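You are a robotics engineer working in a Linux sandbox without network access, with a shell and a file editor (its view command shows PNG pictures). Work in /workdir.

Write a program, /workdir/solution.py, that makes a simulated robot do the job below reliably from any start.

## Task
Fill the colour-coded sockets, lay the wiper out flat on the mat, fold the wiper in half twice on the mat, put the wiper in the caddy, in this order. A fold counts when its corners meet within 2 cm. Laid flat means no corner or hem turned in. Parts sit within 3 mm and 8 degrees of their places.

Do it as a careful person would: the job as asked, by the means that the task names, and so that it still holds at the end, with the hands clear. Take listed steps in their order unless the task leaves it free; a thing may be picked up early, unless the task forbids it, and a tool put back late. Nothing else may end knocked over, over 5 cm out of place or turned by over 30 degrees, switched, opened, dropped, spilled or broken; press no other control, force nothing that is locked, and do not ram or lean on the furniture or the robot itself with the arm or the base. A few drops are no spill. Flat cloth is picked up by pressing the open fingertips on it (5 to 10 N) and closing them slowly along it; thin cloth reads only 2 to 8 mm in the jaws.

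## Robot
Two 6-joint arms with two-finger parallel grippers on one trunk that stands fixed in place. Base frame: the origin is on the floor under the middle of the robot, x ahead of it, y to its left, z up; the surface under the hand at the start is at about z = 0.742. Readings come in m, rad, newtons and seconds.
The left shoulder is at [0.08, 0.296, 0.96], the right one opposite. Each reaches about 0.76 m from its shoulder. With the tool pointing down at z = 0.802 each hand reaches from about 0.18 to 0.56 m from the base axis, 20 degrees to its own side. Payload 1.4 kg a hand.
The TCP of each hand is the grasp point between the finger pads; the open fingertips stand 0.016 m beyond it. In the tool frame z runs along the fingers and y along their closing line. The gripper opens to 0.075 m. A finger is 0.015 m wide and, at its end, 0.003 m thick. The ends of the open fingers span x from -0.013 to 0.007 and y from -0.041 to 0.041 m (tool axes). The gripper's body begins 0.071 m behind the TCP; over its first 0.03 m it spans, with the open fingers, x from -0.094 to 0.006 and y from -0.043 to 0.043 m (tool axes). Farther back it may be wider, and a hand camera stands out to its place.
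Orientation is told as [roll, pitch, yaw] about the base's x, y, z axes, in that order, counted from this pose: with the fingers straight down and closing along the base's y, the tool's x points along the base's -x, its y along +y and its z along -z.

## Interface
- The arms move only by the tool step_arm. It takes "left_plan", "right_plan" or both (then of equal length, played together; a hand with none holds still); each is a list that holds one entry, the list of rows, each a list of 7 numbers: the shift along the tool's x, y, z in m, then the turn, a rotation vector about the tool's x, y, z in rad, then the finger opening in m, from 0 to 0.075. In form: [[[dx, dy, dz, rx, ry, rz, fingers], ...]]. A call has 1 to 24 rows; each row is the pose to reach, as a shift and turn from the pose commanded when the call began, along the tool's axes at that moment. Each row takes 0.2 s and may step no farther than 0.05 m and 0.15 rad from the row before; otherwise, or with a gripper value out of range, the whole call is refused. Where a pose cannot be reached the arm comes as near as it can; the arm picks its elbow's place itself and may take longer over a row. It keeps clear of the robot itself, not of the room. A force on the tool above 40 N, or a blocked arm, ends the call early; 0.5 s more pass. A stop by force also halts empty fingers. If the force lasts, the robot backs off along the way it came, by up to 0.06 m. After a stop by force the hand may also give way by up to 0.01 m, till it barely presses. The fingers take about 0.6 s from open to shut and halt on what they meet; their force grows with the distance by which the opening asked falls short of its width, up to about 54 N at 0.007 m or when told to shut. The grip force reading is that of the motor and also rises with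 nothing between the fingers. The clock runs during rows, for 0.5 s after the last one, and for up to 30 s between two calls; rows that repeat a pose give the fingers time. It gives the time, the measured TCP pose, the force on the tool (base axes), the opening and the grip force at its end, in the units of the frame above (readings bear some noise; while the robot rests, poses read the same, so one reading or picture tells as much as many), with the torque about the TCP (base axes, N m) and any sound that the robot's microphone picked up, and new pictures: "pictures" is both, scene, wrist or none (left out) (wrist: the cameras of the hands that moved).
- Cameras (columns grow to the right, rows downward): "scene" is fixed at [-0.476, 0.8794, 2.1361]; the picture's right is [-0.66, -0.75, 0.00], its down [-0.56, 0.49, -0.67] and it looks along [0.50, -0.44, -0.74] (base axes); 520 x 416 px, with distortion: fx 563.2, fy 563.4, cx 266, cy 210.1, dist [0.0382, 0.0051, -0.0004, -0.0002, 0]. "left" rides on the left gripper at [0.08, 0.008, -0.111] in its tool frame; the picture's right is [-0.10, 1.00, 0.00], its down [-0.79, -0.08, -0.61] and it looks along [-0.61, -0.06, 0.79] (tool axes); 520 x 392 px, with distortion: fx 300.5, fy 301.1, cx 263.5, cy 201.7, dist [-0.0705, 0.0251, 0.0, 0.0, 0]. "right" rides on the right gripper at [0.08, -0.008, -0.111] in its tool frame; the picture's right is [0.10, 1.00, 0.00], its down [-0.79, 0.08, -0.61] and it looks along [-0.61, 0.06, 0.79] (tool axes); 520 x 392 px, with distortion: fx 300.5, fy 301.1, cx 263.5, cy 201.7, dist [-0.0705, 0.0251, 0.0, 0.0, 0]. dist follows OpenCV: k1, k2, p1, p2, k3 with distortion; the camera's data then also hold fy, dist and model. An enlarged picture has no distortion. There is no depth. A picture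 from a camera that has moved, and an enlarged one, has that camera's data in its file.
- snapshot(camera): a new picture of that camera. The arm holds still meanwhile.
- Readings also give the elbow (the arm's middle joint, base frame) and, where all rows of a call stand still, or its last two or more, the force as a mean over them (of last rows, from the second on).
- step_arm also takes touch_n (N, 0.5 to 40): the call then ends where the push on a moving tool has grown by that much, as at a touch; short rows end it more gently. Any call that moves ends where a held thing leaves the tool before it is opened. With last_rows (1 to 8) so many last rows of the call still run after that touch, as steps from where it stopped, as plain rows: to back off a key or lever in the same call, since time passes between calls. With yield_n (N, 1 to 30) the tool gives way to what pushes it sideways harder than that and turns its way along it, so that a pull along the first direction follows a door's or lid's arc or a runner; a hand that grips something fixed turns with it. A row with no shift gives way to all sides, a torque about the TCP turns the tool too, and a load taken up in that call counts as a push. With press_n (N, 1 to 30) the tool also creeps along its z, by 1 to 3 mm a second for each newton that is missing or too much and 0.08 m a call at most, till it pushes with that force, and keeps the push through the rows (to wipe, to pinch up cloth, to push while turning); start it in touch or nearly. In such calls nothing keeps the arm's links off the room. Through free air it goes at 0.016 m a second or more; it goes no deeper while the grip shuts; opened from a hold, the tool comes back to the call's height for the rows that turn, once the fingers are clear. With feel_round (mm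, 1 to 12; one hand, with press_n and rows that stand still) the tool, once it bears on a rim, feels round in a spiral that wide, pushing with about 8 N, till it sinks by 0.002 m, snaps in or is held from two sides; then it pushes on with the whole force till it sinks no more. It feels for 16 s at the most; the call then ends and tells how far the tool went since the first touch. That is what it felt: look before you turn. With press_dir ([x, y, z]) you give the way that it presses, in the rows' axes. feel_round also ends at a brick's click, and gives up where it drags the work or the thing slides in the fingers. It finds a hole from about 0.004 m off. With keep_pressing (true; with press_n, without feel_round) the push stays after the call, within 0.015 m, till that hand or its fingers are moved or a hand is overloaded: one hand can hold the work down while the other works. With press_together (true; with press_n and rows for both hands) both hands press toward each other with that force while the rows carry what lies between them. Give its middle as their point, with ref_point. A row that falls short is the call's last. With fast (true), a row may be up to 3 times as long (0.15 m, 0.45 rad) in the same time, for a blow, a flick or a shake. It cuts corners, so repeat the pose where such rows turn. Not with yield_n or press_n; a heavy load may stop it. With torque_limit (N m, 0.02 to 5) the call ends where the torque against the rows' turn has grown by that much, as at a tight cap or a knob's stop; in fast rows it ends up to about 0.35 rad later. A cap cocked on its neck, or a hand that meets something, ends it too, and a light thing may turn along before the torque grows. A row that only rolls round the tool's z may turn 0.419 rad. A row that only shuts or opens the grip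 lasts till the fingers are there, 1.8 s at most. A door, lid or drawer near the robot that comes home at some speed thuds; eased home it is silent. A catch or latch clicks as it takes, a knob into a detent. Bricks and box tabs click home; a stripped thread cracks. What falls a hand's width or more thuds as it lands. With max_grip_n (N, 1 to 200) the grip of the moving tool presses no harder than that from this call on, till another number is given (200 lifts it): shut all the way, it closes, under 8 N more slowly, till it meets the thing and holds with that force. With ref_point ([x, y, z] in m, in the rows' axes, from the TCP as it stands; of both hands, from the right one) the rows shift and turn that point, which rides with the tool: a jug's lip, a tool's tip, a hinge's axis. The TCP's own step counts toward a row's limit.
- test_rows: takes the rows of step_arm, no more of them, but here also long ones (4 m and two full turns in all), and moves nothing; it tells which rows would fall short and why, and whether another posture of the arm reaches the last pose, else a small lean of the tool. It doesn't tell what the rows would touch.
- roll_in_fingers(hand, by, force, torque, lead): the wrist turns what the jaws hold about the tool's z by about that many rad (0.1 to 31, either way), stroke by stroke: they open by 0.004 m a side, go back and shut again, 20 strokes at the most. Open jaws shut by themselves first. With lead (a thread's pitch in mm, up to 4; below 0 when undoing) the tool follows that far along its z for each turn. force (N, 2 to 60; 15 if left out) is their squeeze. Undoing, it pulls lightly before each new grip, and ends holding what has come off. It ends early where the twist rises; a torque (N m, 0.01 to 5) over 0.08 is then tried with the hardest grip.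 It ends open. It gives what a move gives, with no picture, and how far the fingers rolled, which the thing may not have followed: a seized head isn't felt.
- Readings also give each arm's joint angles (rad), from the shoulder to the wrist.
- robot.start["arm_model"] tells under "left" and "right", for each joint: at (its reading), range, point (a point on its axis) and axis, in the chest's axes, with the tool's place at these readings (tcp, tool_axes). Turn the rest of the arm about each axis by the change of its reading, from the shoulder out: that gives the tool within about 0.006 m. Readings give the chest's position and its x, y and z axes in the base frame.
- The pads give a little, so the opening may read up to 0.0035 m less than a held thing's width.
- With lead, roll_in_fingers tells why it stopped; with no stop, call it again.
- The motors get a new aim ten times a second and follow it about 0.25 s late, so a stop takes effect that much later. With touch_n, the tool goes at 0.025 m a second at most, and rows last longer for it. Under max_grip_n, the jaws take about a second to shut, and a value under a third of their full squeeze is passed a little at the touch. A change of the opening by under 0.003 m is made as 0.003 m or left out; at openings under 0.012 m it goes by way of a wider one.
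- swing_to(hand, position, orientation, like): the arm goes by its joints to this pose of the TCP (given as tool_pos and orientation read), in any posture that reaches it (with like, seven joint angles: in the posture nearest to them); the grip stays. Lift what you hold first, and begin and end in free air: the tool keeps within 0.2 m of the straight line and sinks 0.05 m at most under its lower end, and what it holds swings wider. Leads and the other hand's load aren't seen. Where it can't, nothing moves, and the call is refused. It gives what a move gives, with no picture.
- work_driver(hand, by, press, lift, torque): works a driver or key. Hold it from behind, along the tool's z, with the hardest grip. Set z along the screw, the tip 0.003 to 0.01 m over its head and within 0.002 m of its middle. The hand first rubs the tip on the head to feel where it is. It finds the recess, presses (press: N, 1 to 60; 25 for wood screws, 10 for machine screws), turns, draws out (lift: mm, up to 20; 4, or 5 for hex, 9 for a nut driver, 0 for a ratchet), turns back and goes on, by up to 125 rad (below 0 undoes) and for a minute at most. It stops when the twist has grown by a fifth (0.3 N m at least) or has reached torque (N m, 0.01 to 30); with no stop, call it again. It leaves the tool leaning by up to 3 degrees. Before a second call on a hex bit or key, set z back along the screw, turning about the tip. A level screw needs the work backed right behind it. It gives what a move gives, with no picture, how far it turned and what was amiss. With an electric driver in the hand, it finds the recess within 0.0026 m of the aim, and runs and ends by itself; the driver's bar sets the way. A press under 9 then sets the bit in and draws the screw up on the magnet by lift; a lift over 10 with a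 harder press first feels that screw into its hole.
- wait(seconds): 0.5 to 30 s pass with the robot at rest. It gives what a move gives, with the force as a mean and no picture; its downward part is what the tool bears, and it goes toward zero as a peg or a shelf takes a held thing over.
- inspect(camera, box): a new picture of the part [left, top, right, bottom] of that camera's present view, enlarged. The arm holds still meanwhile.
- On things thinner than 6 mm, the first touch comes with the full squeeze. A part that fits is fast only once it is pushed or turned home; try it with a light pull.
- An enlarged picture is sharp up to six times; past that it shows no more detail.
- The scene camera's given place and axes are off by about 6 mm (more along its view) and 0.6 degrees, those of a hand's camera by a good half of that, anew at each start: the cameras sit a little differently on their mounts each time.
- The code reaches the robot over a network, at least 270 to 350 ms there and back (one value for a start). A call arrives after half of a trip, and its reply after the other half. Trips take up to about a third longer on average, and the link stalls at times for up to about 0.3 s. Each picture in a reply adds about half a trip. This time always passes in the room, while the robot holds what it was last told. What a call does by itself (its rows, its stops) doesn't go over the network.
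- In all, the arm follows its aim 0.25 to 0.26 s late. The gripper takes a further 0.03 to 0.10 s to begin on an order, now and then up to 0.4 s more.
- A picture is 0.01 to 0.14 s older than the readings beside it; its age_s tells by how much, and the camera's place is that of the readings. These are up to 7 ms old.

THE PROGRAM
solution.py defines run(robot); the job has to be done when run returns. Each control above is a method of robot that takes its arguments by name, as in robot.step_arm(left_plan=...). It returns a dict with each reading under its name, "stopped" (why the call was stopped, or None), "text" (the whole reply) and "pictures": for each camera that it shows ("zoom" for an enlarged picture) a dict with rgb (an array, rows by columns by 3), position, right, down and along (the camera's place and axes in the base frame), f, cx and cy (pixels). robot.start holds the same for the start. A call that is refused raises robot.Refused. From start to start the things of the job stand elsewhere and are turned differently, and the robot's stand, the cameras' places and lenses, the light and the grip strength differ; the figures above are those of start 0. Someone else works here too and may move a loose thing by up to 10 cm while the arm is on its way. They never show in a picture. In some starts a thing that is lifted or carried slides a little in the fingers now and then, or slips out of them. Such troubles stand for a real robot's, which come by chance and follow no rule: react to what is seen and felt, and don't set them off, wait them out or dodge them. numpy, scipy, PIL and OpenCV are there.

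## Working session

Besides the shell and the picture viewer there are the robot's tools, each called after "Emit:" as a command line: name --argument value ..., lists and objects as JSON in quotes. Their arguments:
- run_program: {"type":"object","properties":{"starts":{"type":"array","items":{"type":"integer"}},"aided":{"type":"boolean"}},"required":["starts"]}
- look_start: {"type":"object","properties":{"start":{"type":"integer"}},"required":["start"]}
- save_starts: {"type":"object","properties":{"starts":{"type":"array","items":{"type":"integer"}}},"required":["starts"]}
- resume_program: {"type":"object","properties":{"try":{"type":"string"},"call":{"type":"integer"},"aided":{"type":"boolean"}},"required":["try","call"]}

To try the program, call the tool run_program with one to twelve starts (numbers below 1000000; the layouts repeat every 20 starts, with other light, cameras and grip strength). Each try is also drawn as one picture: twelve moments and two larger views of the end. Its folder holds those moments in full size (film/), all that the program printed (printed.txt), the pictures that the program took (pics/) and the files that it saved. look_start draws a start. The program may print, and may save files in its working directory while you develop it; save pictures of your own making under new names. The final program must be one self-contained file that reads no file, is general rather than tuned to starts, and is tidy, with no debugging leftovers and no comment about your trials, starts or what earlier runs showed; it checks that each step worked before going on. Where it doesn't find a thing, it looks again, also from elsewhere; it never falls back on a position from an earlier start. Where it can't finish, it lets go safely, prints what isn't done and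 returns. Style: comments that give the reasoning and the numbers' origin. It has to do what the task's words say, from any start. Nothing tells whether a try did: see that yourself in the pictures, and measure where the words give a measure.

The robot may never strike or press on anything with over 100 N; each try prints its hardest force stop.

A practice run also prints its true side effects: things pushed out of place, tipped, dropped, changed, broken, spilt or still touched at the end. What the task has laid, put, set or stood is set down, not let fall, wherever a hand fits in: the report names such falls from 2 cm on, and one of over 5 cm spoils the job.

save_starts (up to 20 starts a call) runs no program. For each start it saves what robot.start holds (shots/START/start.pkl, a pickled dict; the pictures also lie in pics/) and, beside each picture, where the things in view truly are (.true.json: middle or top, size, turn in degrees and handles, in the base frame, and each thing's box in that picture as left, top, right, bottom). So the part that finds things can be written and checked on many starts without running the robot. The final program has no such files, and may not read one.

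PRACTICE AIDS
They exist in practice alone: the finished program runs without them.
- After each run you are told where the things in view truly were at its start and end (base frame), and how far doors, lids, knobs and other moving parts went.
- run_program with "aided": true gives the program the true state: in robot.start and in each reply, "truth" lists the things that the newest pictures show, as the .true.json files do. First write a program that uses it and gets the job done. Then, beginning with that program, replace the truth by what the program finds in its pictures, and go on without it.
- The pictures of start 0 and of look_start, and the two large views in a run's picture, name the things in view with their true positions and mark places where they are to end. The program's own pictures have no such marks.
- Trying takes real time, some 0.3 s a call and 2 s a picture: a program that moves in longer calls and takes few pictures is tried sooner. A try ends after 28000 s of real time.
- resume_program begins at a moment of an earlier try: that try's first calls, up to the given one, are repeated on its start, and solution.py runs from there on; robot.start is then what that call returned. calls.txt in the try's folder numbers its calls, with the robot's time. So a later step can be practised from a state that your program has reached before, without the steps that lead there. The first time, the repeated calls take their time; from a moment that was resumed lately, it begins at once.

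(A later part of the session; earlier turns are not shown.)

Emit:
resume_program --try "164_start54" --call 398 --aided true

```text
start 54: the program ran to its end; ended at 722 s after 34 calls; force stops 0; side effects: none; picture: runs/181_start54/film.png
truly, at the start (base frame, m): oil dropper middle [0.457, 0.541, 0.782], turned -83.0 degrees; tip brush middle [0.304, 0.335, 0.776], turned 121.0 degrees; green gauge middle [0.265, 0.554, 0.773], turned 172.0 degrees; red gauge middle [0.275, 0.235, 0.773], turned -110.0 degrees; wax stick middle [0.292, 0.285, 0.771], turned 85.0 degrees; wiper middle [0.488, -0.35, 0.742], its own corners [[0.297, -0.258, 0.742], [0.355, -0.518, 0.742], [0.685, -0.446, 0.741], [0.62, -0.176, 0.743]], 99% lying open; mat top [0.47, -0.02, 0.742], turned -90.0 degrees; caddy top [0.538, 0.325, 0.744], turned -90.0 degrees; caddy middle [0.51, 0.325, 0.752], turned -90.0 degrees
truly, at the end (base frame, m): oil dropper middle [0.378, 0.404, 0.786], turned -54.0 degrees; tip brush middle [0.378, 0.365, 0.78], turned 141.0 degrees; green gauge middle [0.377, 0.325, 0.776], turned 20.0 degrees; red gauge middle [0.378, 0.284, 0.776], turned -83.0 degrees; wax stick middle [0.377, 0.245, 0.774], turned -155.0 degrees; wiper middle [0.533, 0.314, 0.749], its own corners [[0.622, 0.264, 0.753], [0.615, 0.259, 0.745], [0.62, 0.26, 0.746], [0.618, 0.251, 0.759]], 26% lying open; mat top [0.47, -0.02, 0.742], turned -90.0 degrees; caddy top [0.538, 0.325, 0.744], turned -90.0 degrees; caddy middle [0.51, 0.325, 0.752], turned -90.0 degrees
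variant 0
{'pin': 45, 'roll': (-0.07, -0.3), 'F': 8, 'y': -0.26, 'off': 0.027}
before w74.7 b0 -1,4,1|-14,1,10|-9,1,9 hz1 top18 max17; tilt0.22 shut w8.7 b9 -1,3,2|-13,0,11|-8,0,9 hz1 top26 max17; END w75.0 b251 1,5,1|-8,2,14|4,7,8 hz3 top25 max16; turn5 [157. -17.] first0.22 last0.22 cad0
```

Emit:
resume_program --try "164_start54" --call 398 --aided true

```text
start 54: the program ran to its end; ended at 722 s after 34 calls; force stops 0; side effects: none; picture: runs/182_start54/film.png
truly, at the start (base frame, m): oil dropper middle [0.457, 0.541, 0.782], turned -83.0 degrees; tip brush middle [0.304, 0.335, 0.776], turned 121.0 degrees; green gauge middle [0.265, 0.554, 0.773], turned 172.0 degrees; red gauge middle [0.275, 0.235, 0.773], turned -110.0 degrees; wax stick middle [0.292, 0.285, 0.771], turned 85.0 degrees; wiper middle [0.488, -0.35, 0.742], its own corners [[0.297, -0.258, 0.742], [0.355, -0.518, 0.742], [0.685, -0.446, 0.741], [0.62, -0.176, 0.743]], 99% lying open; mat top [0.47, -0.02, 0.742], turned -90.0 degrees; caddy top [0.538, 0.325, 0.744], turned -90.0 degrees; caddy middle [0.51, 0.325, 0.752], turned -90.0 degrees
truly, at the end (base frame, m): oil dropper middle [0.378, 0.404, 0.786], turned -54.0 degrees; tip brush middle [0.378, 0.365, 0.78], turned 141.0 degrees; green gauge middle [0.377, 0.325, 0.776], turned 20.0 degrees; red gauge middle [0.378, 0.284, 0.776], turned -83.0 degrees; wax stick middle [0.377, 0.245, 0.774], turned -155.0 degrees; wiper middle [0.536, 0.309, 0.749], its own corners [[0.629, 0.266, 0.753], [0.621, 0.263, 0.745], [0.627, 0.264, 0.747], [0.627, 0.254, 0.758]], 26% lying open; mat top [0.47, -0.02, 0.742], turned -90.0 degrees; caddy top [0.538, 0.325, 0.744], turned -90.0 degrees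; caddy middle [0.51, 0.325, 0.752], turned -90.0 degrees
variant 1
{'pin': 45, 'roll': (-0.07, -0.3), 'F': 8, 'y': -0.26, 'off': 0.042}
before w74.7 b0 -1,3,1|-15,0,10|-10,0,9 hz1 top18 max18; tilt0.30 shut w8.4 b11 -1,3,2|-13,1,12|-6,3,9 hz1 top28 max18; END w75.0 b250 0,6,2|-10,5,13|2,8,8 hz3 top25 max17; turn9 [161. -22.] first0.30 last0.30 cad0
```

```bash
cd /workdir && python3 - <<'E'
import pickle
for s in (31,46,59):
    d=f'runs/164_start{s}'; L=pickle.load(open(d+'/log.pkl','rb'))
    n=[int(l.split()[0]) for l in open(d+'/trace.txt') if ' pinched ' in l and 'w3' in l and float(l.split()[-1][1:].split(',')[0])>20][0]
    for k in range(n-7,n):
        nm,a,o=L[k]
        print(s,k,nm,[len(v[0]) for kk,v in a.items() if 'plan' in kk],[ (round(v[0][0][6],3),round(v[0][-1][6],3)) for kk,v in a.items() if 'plan' in kk],o.get('left_finger_gap'),o.get('right_finger_gap'),o.get('left_grasp_force'),o.get('stopped'),o.get('left_ft_force'), o['text'][:0] if k!=n-5 else o['text'][:200].replace('\n',' '))
E
grep -n "TRAY_BOX\|CADDY_BOX\|TRAY_Z\|STRIP_Z" src/50_parts.py; grep -n -A6 "def within" src/50_parts.py
```

```text
31 232 inspect [] [] None None None None None 
31 233 step_arm [6] [(0.04, 0.04)] 0.0335 0.0402 0.0 None [-0.2, -0.2, 0.4] 
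31 234 snapshot [] [] None None None None None taken
31 235 step_arm [4] [(0.04, 0.04)] 0.0335 0.0402 0.1 None [0.0, -1.1, 0.1] 
31 236 step_arm [5] [(0.04, 0.04)] 0.0335 0.0402 0.0 None [0.1, 0.0, 0.5] 
31 237 step_arm [13] [(0.04, 0.0)] 0.0335 0.0023 0.1 None [1.3, 0.0, -0.8] 
31 238 step_arm [2] [(0.0, 0.0)] 0.0335 0.0023 0.1 None [0.2, -0.2, -0.9] 
46 298 inspect [] [] None None None None None 
46 299 step_arm [6] [(0.04, 0.04)] 0.0332 0.04 0.1 None [-0.4, -0.1, -0.5] 
46 300 snapshot [] [] None None None None None taken
46 301 step_arm [4] [(0.04, 0.04)] 0.0332 0.04 0.1 None [0.9, 0.0, 0.3] 
46 302 step_arm [5] [(0.04, 0.04)] 0.0332 0.04 0.1 None [-0.3, 0.2, -0.1] 
46 303 step_arm [13] [(0.04, 0.0)] 0.0332 0.0025 0.2 None [0.5, 0.3, -0.2] 
46 304 step_arm [2] [(0.0, 0.0)] 0.0332 0.0025 0.1 None [0.1, -0.2, 0.1] 
59 178 inspect [] [] None None None None None 
59 179 step_arm [7] [(0.04, 0.04)] 0.0331 0.04 0.2 None [0.1, 0.5, -0.2] 
59 180 snapshot [] [] None None None None None taken
59 181 step_arm [4] [(0.04, 0.04)] 0.0331 0.04 0.1 None [-0.5, 0.3, -0.2] 
59 182 step_arm [5] [(0.04, 0.04)] 0.0331 0.04 0.1 None [-0.3, 0.1, 0.2] 
59 183 step_arm [13] [(0.04, 0.0)] 0.0331 0.0027 0.1 None [0.6, 0.3, 0.8] 
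59 184 step_arm [2] [(0.0, 0.0)] 0.0331 0.0027 0.0 None [-0.1, -0.8, 0.7] 
52:        other.rings = np.maximum(self.rings, [STRIP_Z - TRAY_Z, 0])
173:STRIP_Z = TABLE_Z + 0.024       # the top of the socket strip and of the tray's rim
174:TRAY_Z = TABLE_Z + 0.004        # the floor of the tray and of the sockets
178:CADDY_BOX = np.array([[-0.033, -0.108], [0.297, 0.108]])    # from the middle socket: along, across
179:TRAY_BOX = np.array([[0.031, -0.1], [0.289, 0.1]])
184:    points = plane_grid(camera.on_plane(camera.pixel(camera.p + camera.R[:, 2]), STRIP_Z), 0.3, 0.001)
185:    pixels = camera.pixel(at(points, STRIP_Z)).astype(np.float32)
263:        return tuple(at(self.place((middles + points).reshape(-1, 2), pose), STRIP_Z) for points in (ring, onward))
221:    def within(self, box, xy, margin=0.0):
222-        local = self.local(xy)
223-        return ((local > box[0] - margin) & (local < box[1] + margin)).all(-1)
224-
225-    def read_code(self, cameras):
226-        """Finds the row of five labels, and which colour is where; says whether it could."""
227-        labels = [label for camera in cameras for label in find_labels(camera)]
```

```bash
cd /workdir && cat src/55_kitting.py
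```

```text
# ---------------------------------------------------------------------------------------------
# Step 1: the parts go into their sockets, by the left hand
# ---------------------------------------------------------------------------------------------

GRIP_HEIGHT = 0.029     # fingertips above a part's foot: 9 mm are left over the strip when it is home
GRIP_AHEAD = 0.004      # the pads' middle lies this far ahead of the fingertips' line
ABOVE_PARTS = 0.85      # fingertips at this height clear the tallest part, even in its socket


class Kitting:
    def __init__(self, rig):
        self.rig, self.arm = rig, rig.left
        self.parts, self.caddy = kit(), Caddy()
        self.held = None        # the part in the fingers,
        self.in_hand = None     # and its foot and axis in their frame
        self.glimpses = []      # pictures from places where a part was not as expected
        self.chance = np.random.default_rng(0)

    def floor_at(self, xy):
        if self.caddy.within(CADDY_BOX, xy):
            return TRAY_Z if self.caddy.within(TRAY_BOX, xy) else STRIP_Z
        return MAT_Z if (np.abs(xy[:2] - self.rig.mat) < MAT_HALF).all() else TABLE_Z

    def things(self, but=None):
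        """Points on the parts, to keep clear of."""
        return np.reshape([part.surface() for part in self.parts if part is not but and part.foot is not None], (-1, 3))

    def survey(self):
        """Finds the caddy and all the parts; if some are missing, it looks from more places."""
        arm, caddy = self.arm, self.caddy
        cameras, self.glimpses = self.glimpses, []
        rounds = [[(0.2, 0.3, 0.95, 0), (0.31, 0.37, 0.95, 0), (0.39, 0.3, 0.94, 0)],
                  [(0.3, 0.15, 0.95, -0.9), (0.22, 0.2, 0.94, -1.5), (0.24, 0.46, 0.94, 1.1), (0.37, 0.45, 0.94, 0.6)],
                  [(0.42, 0.1, 0.93, -0.4), (0.3, -0.03, 0.94, -0.9), (0.22, 0.4, 0.9, -1.2), (0.46, 0.36, 0.9, 0)]]
        for views in rounds:
            for x, y, z, yaw in views:
                p = np.array([x, y, z])
                self.rig.fly({arm: (p, tool(yaw, arm.least_tilt([p], yaw)), OPEN)}, hold=1)
                cameras.append(self.rig.look(arm))
            if not (any([caddy.sight(camera) for camera in cameras]) if caddy.slots else caddy.read_code(cameras)):
                continue
            for part in self.parts:
                part.seated = self.in_socket(part, cameras)
                home = at(caddy.socket(part), TRAY_Z), UP
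                part.foot, part.axis = home if part.seated else part.locate(cameras, self.floor_at)
            # A part that seems to lie may only be seen badly, so that calls for the second round too.
            if all(part.foot is not None and (part.axis[2] > 0.7 or len(cameras) > 5) for part in self.parts):
                return
        if caddy.slots is None:
            raise Unfinished("the caddy's sockets are nowhere to be seen")

    def in_socket(self, part, cameras):
        """Whether pictures show a part standing sunk in its socket."""
        foot, votes = at(self.caddy.socket(part), TRAY_Z), []
        for camera in cameras:
            # Standing on the strip instead, it would show 2 cm higher and longer.
            match, in_view, _ = part.sunk().overlap(camera, foot, UP)
            votes.append(in_view * np.array([1, match, part.overlap(camera, at(foot, STRIP_Z), UP)[0]]))
        seen, home, proud = np.sum(votes, axis=0)
        # Seated parts give 0.45 to 0.85, one that lies across its socket up to 0.5.  What was felt decides between.
        return home > 0.35 * seen - 0.01 if part.seated else home > max(0.55 * seen, 0.3, proud - 0.08 * seen)

    def close_up(self, point, half=110):
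        """An enlarged picture round a point."""
        half = np.array([half, 0.75 * half])
        middle = np.clip(self.arm.camera_at(*self.arm.pose).pixel(point), half, self.arm.lens.clear.shape[::-1] - half)
        return self.rig.look(self.arm, np.r_[middle - half, middle + half])

    def hover(self, part, tips, opening, yaws):
        """Goes above a part, turned for an easy grip with a free view, and finds it anew from there."""
        arm, others, options = self.arm, self.things(part), []
        above = at(tips, ABOVE_PARTS)
        # Close to the deck the wrist has room only if the hand leans away from it.
        for lean in (0, 0.28) if tips[0] < DECK[0] + 0.1 else (0,):
            for yaw in yaws:
                tilt = arm.least_tilt([tips, above], yaw)
                R = turn([0, lean, 0]) @ tool(yaw, tilt)
                eye = arm.camera_at(above, R).p
                past_deck = np.interp(DECK[1], [TABLE_Z, eye[2]], [tips[0] - part.radius, eye[0]]) - DECK[0]
                room = min([hand_room(tips + up * UP, R, opening, others) for up in (0, 0.02, 0.04)] + [0.012])
                # A hemmed-in part is taken only when waiting for its neighbours to go hasn't helped.
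                if tilt < 0.46 and (room > 0.002 or part.mishaps > 4):
                    # Chance decides between equals, so a second try is not the same as the first.
                    options.append((200 * room + 20 * min(past_deck, 0) - 2 * (tilt + lean) - 0.1 * abs(yaw - 0.3)
                                    - 2 * lean * abs(np.sin(yaw)) + 0.3 * self.chance.random() * part.mishaps, yaw, R))
        for _, yaw, R in sorted(options, key=lambda option: -option[0]):
            if self.rig.allows(arm, [(above, R), (tips - [0.006, 0, 0], R)]):
                self.rig.fly({arm: (above, R, opening)}, hold=1)
                self.find_again(part)
                return yaw, R
        part.mishaps = max(part.mishaps, 4)
        raise Unfinished(f"the {part.name} is out of reach")

    def find_again(self, part):
        camera = self.close_up(part.foot + part.middle * part.axis)
        fits = [part.refined(camera, part.foot, part.axis, 0.015)]
        if part.axis[2] < 0.7:      # from afar, a lying part can be seen end for end
            fits.append(part.refined(camera, part.foot + 2 * part.middle * part.axis, -part.axis, 0.015))
        score, foot, axis = max(fits, key=lambda fit: fit[0] + part.stands_out(camera, *fit[1:]))
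        if score < 0.45:
            self.glimpses = [self.rig.look(self.arm)]
            raise Unfinished(f"the {part.name} is no longer where it was")
        part.foot, part.axis = foot, axis

    def take(self, part, tips, R):
        """Goes straight down round a part and grips it.  The arm's lag, read part way, is made up for."""
        arm = self.arm
        lag = np.zeros(2)
        for height in (0.045, 0.02, -0.001):
            self.rig.fly({arm: (tips + at(lag, height), R, None)}, pace=0.015)
            lag += 0.7 * (tips - arm.pose[0])[:2]
        self.rig.grip({arm: 0.0})
        if not -0.005 < arm.width - 2 * part.radius < 0.002:        # the pads give by up to 3.5 mm
            raise Unfinished(f"the fingers didn't close on the {part.name}")
        p, R = arm.pose
        # The fingers have pushed it to the middle between them and squared it to their pads.
        self.held, self.in_hand = part, (R.T @ (part.foot - p) * [1, 0, 1], unit(R.T @ part.axis * [1, 0, 1]))

    def holding(self, foot, yaw):
        """The hand's pose that holds the part upright with its foot at a place."""
        in_hand, axis = self.in_hand
        R = tool(yaw, np.arctan2(-axis[0], -axis[2]))
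        return foot - R @ in_hand, R, 0.0

    def held_pose(self):
        p, R = self.arm.pose
        return p + R @ self.in_hand[0], R @ self.in_hand[1]

    def check_hold(self, stopped):
        part = self.held
        if self.arm.width < part.radius:
            self.held = None
            raise Unfinished(f"the {part.name} slipped from the fingers")
        if stopped:
            raise Unfinished(f"a move with the {part.name} was cut short: {stopped}")

    def carry(self, goal):
        """Takes the hand to a pose, with the held part no higher than the things on the way call for."""
        part, start, others = self.held, self.arm.pose, self.things(self.held)
        count = int(max(dist(start[0][:2], goal[0][:2]) / 0.012, np.linalg.norm(rotvec(start[1].T @ goal[1])) / 0.1))
        poses = [between(start, goal, share) for share in np.linspace(0, 1, count + 2)]
        for p, R in poses:
            ends = p + (self.in_hand[0] + [[0], [0.5 * part.height], [part.height]] * self.in_hand[1]) @ R.T
            lowest = ends[:, 2].min() - part.radius * np.hypot(*(R @ self.in_hand[1])[:2])
            floor = STRIP_Z if self.caddy.within(CADDY_BOX, ends, 0.035).any() else MAT_Z
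            below = dist(others[:, None, :2], ends[:, :2]).min(1) < part.radius + 0.012
            p[2] += others[below, 2].max(initial=floor) + 0.012 - lowest
            while hand_room(p, R, 2 * part.radius, others) < 0.007:
                p[2] += 0.005
        heights = ndimage.maximum_filter1d([p[2] for p, _ in poses], 3)
        way = [start] + [(at(p, z), R) for (p, R), z in zip(poses, heights)] + [goal]
        self.check_hold(self.rig.follow({self.arm: [(*pose, 0.0) for pose in glide(way, 0.018)]}))

    def set_down(self, goal):
        """Carries the held part to where the hand at this pose rests it on its floor, and lets go."""
        arm, part = self.arm, self.held
        p, R = goal[:2]
        self.carry((p + 0.012 * UP, R))
        self.check_hold(self.rig.move({arm: (p - 0.003 * UP, R, 0.0)}, pace=0.006))
        foot, axis = self.held_pose()
        part.foot, part.axis = foot, UP if axis[2] > 0.7 else unit(at(axis, 0))
        self.let_go(0.016)

    def let_go(self, spare):
        arm = self.arm
        self.rig.grip({arm: 2 * self.held.radius + spare})
        self.held = None
        self.rise()

    def rise(self):
        """Up until the fingers are clear of everything."""
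        if self.arm.pose[0][2] < ABOVE_PARTS - 0.005:
            self.rig.withdraw([self.arm], ABOVE_PARTS, pace=0.02)

    def sight_socket(self):
        """Measures the caddy from close by, and returns the picture."""
        caddy = self.caddy
        camera = self.close_up(at(caddy.socket(self.held), STRIP_Z + 0.005), 130)

        def labels():
            return fit_edges(camera, caddy.wire, [*caddy.origin, caddy.yaw], [0.004, 0.004, 0.02], [0.004, 0.002, 0.001])

        caddy.sight(camera)
        x, share = labels()
        if share < 0.5 and caddy.sight(self.rig.look(self.arm)):
            x, share = labels()
        if share < 0.5:
            raise Unfinished("the caddy is no longer where it was")
        caddy.origin, caddy.yaw = x[:2], x[2]
        return camera

    def sight_hold(self, camera, slid):
        """Measures how the part now sits in the fingers, given how far it is known to have slid up."""
        part, (p, R), (foot, axis) = self.held, self.arm.pose, self.held_pose()

        def pose(x):    # slid along itself, swung about the closing line, and shifted across the pads
            swung = turn(R[:, 1] * x[1]) @ axis
            return foot + 0.036 * (axis - swung) + x[0] * swung + x[2] * R[:, 1] + x[3] * np.cross(R[:, 1], axis), swung

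        def fit(slide, swing, spread):
            return fit_edges(camera, lambda x: part.wire(camera, *pose(x)), [slide, swing, 0, 0], spread,
                             [0.003, 0.0015, 0.001])

        # One picture hardly tells a slide from a shift, so the part is taken to sit as before while that fits.
        y, share = fit(slid, 0, [0.0002, 0.01, 0.0007, 0.002])
        if share < 0.65:
            guesses = [(slide, swing) for slide in (0, -0.005, -0.01) for swing in (0, 0.15, -0.15)] + [(-0.015, 0)]
            other, better = max((fit(*guess, [0.003, 0.05, 0.0007, 0.001]) for guess in guesses), key=lambda fit: fit[1])
            if better > share + 0.12:
                y, share = other, better
        if share < 0.4:
            raise Unfinished(f"the {part.name} has shifted too far in the fingers")
        foot, axis = pose(y)
        self.in_hand = R.T @ (foot - p), R.T @ axis

    def insert(self, part):
        """Puts the held part into its socket, which has only 0.8 mm to spare on each side."""
        arm, caddy = self.arm, self.caddy
        # Turned by 0.9 rad toward the empty side, the fingers pass in front of the neighbour.
        options = []
        for yaw in caddy.yaw + np.arange(-1.5, 1.6, 0.15):
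            p, R, _ = self.holding(at(caddy.socket(part), TRAY_Z), yaw)
            room = min(hand_room(p, R, 2 * part.radius + 0.006, self.things(part)), 0.007)
            options.append((room + 0.1 * min(arm.ease(at(p, ABOVE_PARTS), R), 0.05) - 1e-4 * abs(yaw - 0.3), yaw))
        yaw = max(options)[1]

        def go(offset, *heights):
            """Takes the foot through heights over the rim; returns how far it then is from the socket's mouth."""
            poses = [self.holding(at(caddy.socket(part) + offset, STRIP_Z + height), yaw) for height in heights]
            self.check_hold(self.rig.follow({arm: poses}))
            return self.held_pose()[0] - at(caddy.socket(part), STRIP_Z)

        slid = 0.0
        for attempt in range(8):
            # Over the dark hole the foot's edge wouldn't show, so it is measured over the tray's edge.
            self.carry(self.holding(at(caddy.socket(part) + 0.028 * heading(caddy.yaw), STRIP_Z + 0.016), yaw)[:2])
            self.sight_hold(self.sight_socket(), slid)
            # If measuring twice hasn't helped, the aim goes round the measured place.
            aim = 0.0012 * heading(2.4 * attempt) * (attempt > 1)
            go(0.014 * heading(caddy.yaw), 0.016)
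            lag = aim - go(aim, 0.016, 0.016, 0.011, 0.006)[:2]
            self.sight_socket()
            # Friction leaves the hand a millimetre or two off, but alike each time it comes down alike.
            descent = 0.012, 0.012, 0.008, 0.004
            for _ in range(4):
                miss = aim - go(aim + lag, *descent, 0.001)[:2]
                if dist(miss, 0) < 0.0005:
                    break
                lag += 0.8 * miss
            else:
                go(aim + lag, *descent)
            # Pressed on the rim with 6 N, the soft arm still reads 3 to 5 mm deep; in the hole, 10 or more.
            depth = -go(aim + lag, -0.002, -0.005, -0.009, -0.013)[2]
            if depth > 0.008 and -go(aim + lag, -0.018, -0.023)[2] > 0.016:
                part.foot, part.axis, part.seated = at(caddy.socket(part), TRAY_Z), UP, True
                self.let_go(0.006)
                part.seated = self.in_socket(part, [self.rig.look(arm)])
                return
            slid = depth - 0.004 if abs(depth - 0.004) > 0.002 else 0.0
            go(aim + lag, 0.0, 0.008, 0.016)
        raise Unfinished(f"the {part.name} won't go into its socket")

    def pick(self, part):
        """Takes a standing part from above."""
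        height = part.foot[2] + GRIP_HEIGHT
        yaw, R = self.hover(part, at(part.foot, height), 2 * part.radius + 0.02, np.arange(-1.8, 1.9, 0.2))
        self.take(part, at(part.foot[:2] - GRIP_AHEAD * heading(yaw), height), R)

    def free_spot(self):
        """A place on the mat, in easy reach and away from the parts."""
        near = max(self.rig.mat[0] - 0.16, DECK[0] + 0.16)      # a hand that leans back has to clear the deck
        spots = [np.array([near + x, self.rig.mat[1] + y]) for y in (0.11, 0.04) for x in (0, 0.06)]
        return max(spots, key=lambda spot: dist(self.things(self.held)[:, :2], spot).min(initial=0.1))

    def stand_up(self, part):
        """Stands a fallen part on its foot.  That takes room, so it is first laid out on the mat."""
        arm, opening = self.arm, 2 * part.radius + 0.016

        def tips(height):
            return part.foot + 0.031 * part.axis + (height - part.radius) * UP

        def nearest(yaw):
            return yaw + wrap(angle_of(part.axis) - yaw, np.pi)

        along = wrap(angle_of(part.axis) + np.array([0, np.pi]))
        yaw, R = self.hover(part, tips(0.004), opening, along)
        self.take(part, tips(0.004), turn((nearest(yaw) - yaw) * UP) @ R)
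        # Facing across its arm, the hand can lean far forward and far back.
        spot, (_, R) = self.free_spot(), arm.pose
        sideways = arm.outward(spot) + np.pi / 2
        facing = sideways if part.axis[:2] @ heading(yaw) < 0 else sideways - np.pi
        self.carry((at(arm.pose[0], arm.pose[0][2] + 0.012), R))
        halfway = turn(wrap(arm.outward(spot) - yaw) * UP) @ R
        self.carry((at(spot, MAT_Z + 0.02), halfway))
        self.set_down((at(spot, MAT_Z + 0.004), turn(wrap(facing - yaw) * UP) @ R))

        # Gripped with the fingers leaning 45 degrees toward its foot, it is upright when they lean as far back.
        self.rig.fly({arm: (at(spot, ABOVE_PARTS), tool(arm.outward(spot)), opening)})
        self.rig.fly({arm: (at(spot, ABOVE_PARTS), tool(sideways), opening)}, hold=1)
        part.foot[2] = MAT_Z + part.radius
        self.find_again(part)
        yaw = nearest(sideways)
        if part.axis[:2] @ heading(yaw) > 0:
            raise Unfinished(f"the {part.name} lies the other way round")
        self.rig.fly({arm: (tips(0.06), tool(yaw, 0.78), opening)})
        self.take(part, tips(0.008), tool(yaw, 0.78))
        upright = self.holding(at(spot, MAT_Z), yaw)
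        for goal in ((tips(0.055), arm.pose[1], 0.0), (upright[0] + 0.02 * UP, *upright[1:])):
            self.check_hold(self.rig.move({arm: goal}, pace=0.015))
        self.set_down(upright)
        part.foot[2] = MAT_Z
        self.rig.fly({arm: (at(spot, ABOVE_PARTS), tool(yaw), None)})

    def fill(self, part):
        if part.foot is None:
            raise Unfinished(f"the {part.name} is nowhere to be seen")
        if part.axis[2] < 0.7:
            self.stand_up(part)
        self.pick(part)
        self.insert(part)
        if not part.seated:
            raise Unfinished(f"the {part.name} doesn't show in its socket")

    def recover(self):
        """After a mishap: stands or lays what is still held on the mat, and gets the hand clear."""
        arm = self.arm
        if self.held and arm.width > self.held.radius:
            p, R = arm.pose
            foot, axis = self.held_pose()
            lowest = foot[2] - self.held.radius * np.hypot(*axis[:2])
            self.set_down((at(self.free_spot(), MAT_Z + p[2] - lowest), R))
        self.held = None
        if arm.width > 0.003:
            self.rig.grip({arm: min(arm.width + 0.007, OPEN)})
        self.rise()
        self.rig.robot.wait(seconds=2)      # a fallen part has to come to rest

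    def run(self):
        """Fills the sockets that are still empty."""
        shaken, part = False, None
        for _ in range(30):
            try:
                if shaken:
                    self.recover()
                if shaken or part is None:
                    self.survey()
                shaken, left = False, [part for part in self.parts if not part.seated]
                if not left:
                    return
                # Along the row, so that each part has a neighbour on one side only; a troublesome one waits.
                part = min(left, key=lambda part: (part.mishaps // 5, self.caddy.slots[part.colour]))
                if part.mishaps >= 10:
                    break
                self.fill(part)
            except Unfinished as mishap:
                print(f"trying again: {mishap}")
                shaken = True
                if part:
                    part.mishaps += 1
        raise Unfinished("not in their sockets: " + ", ".join(part.name for part in self.parts if not part.seated))
```

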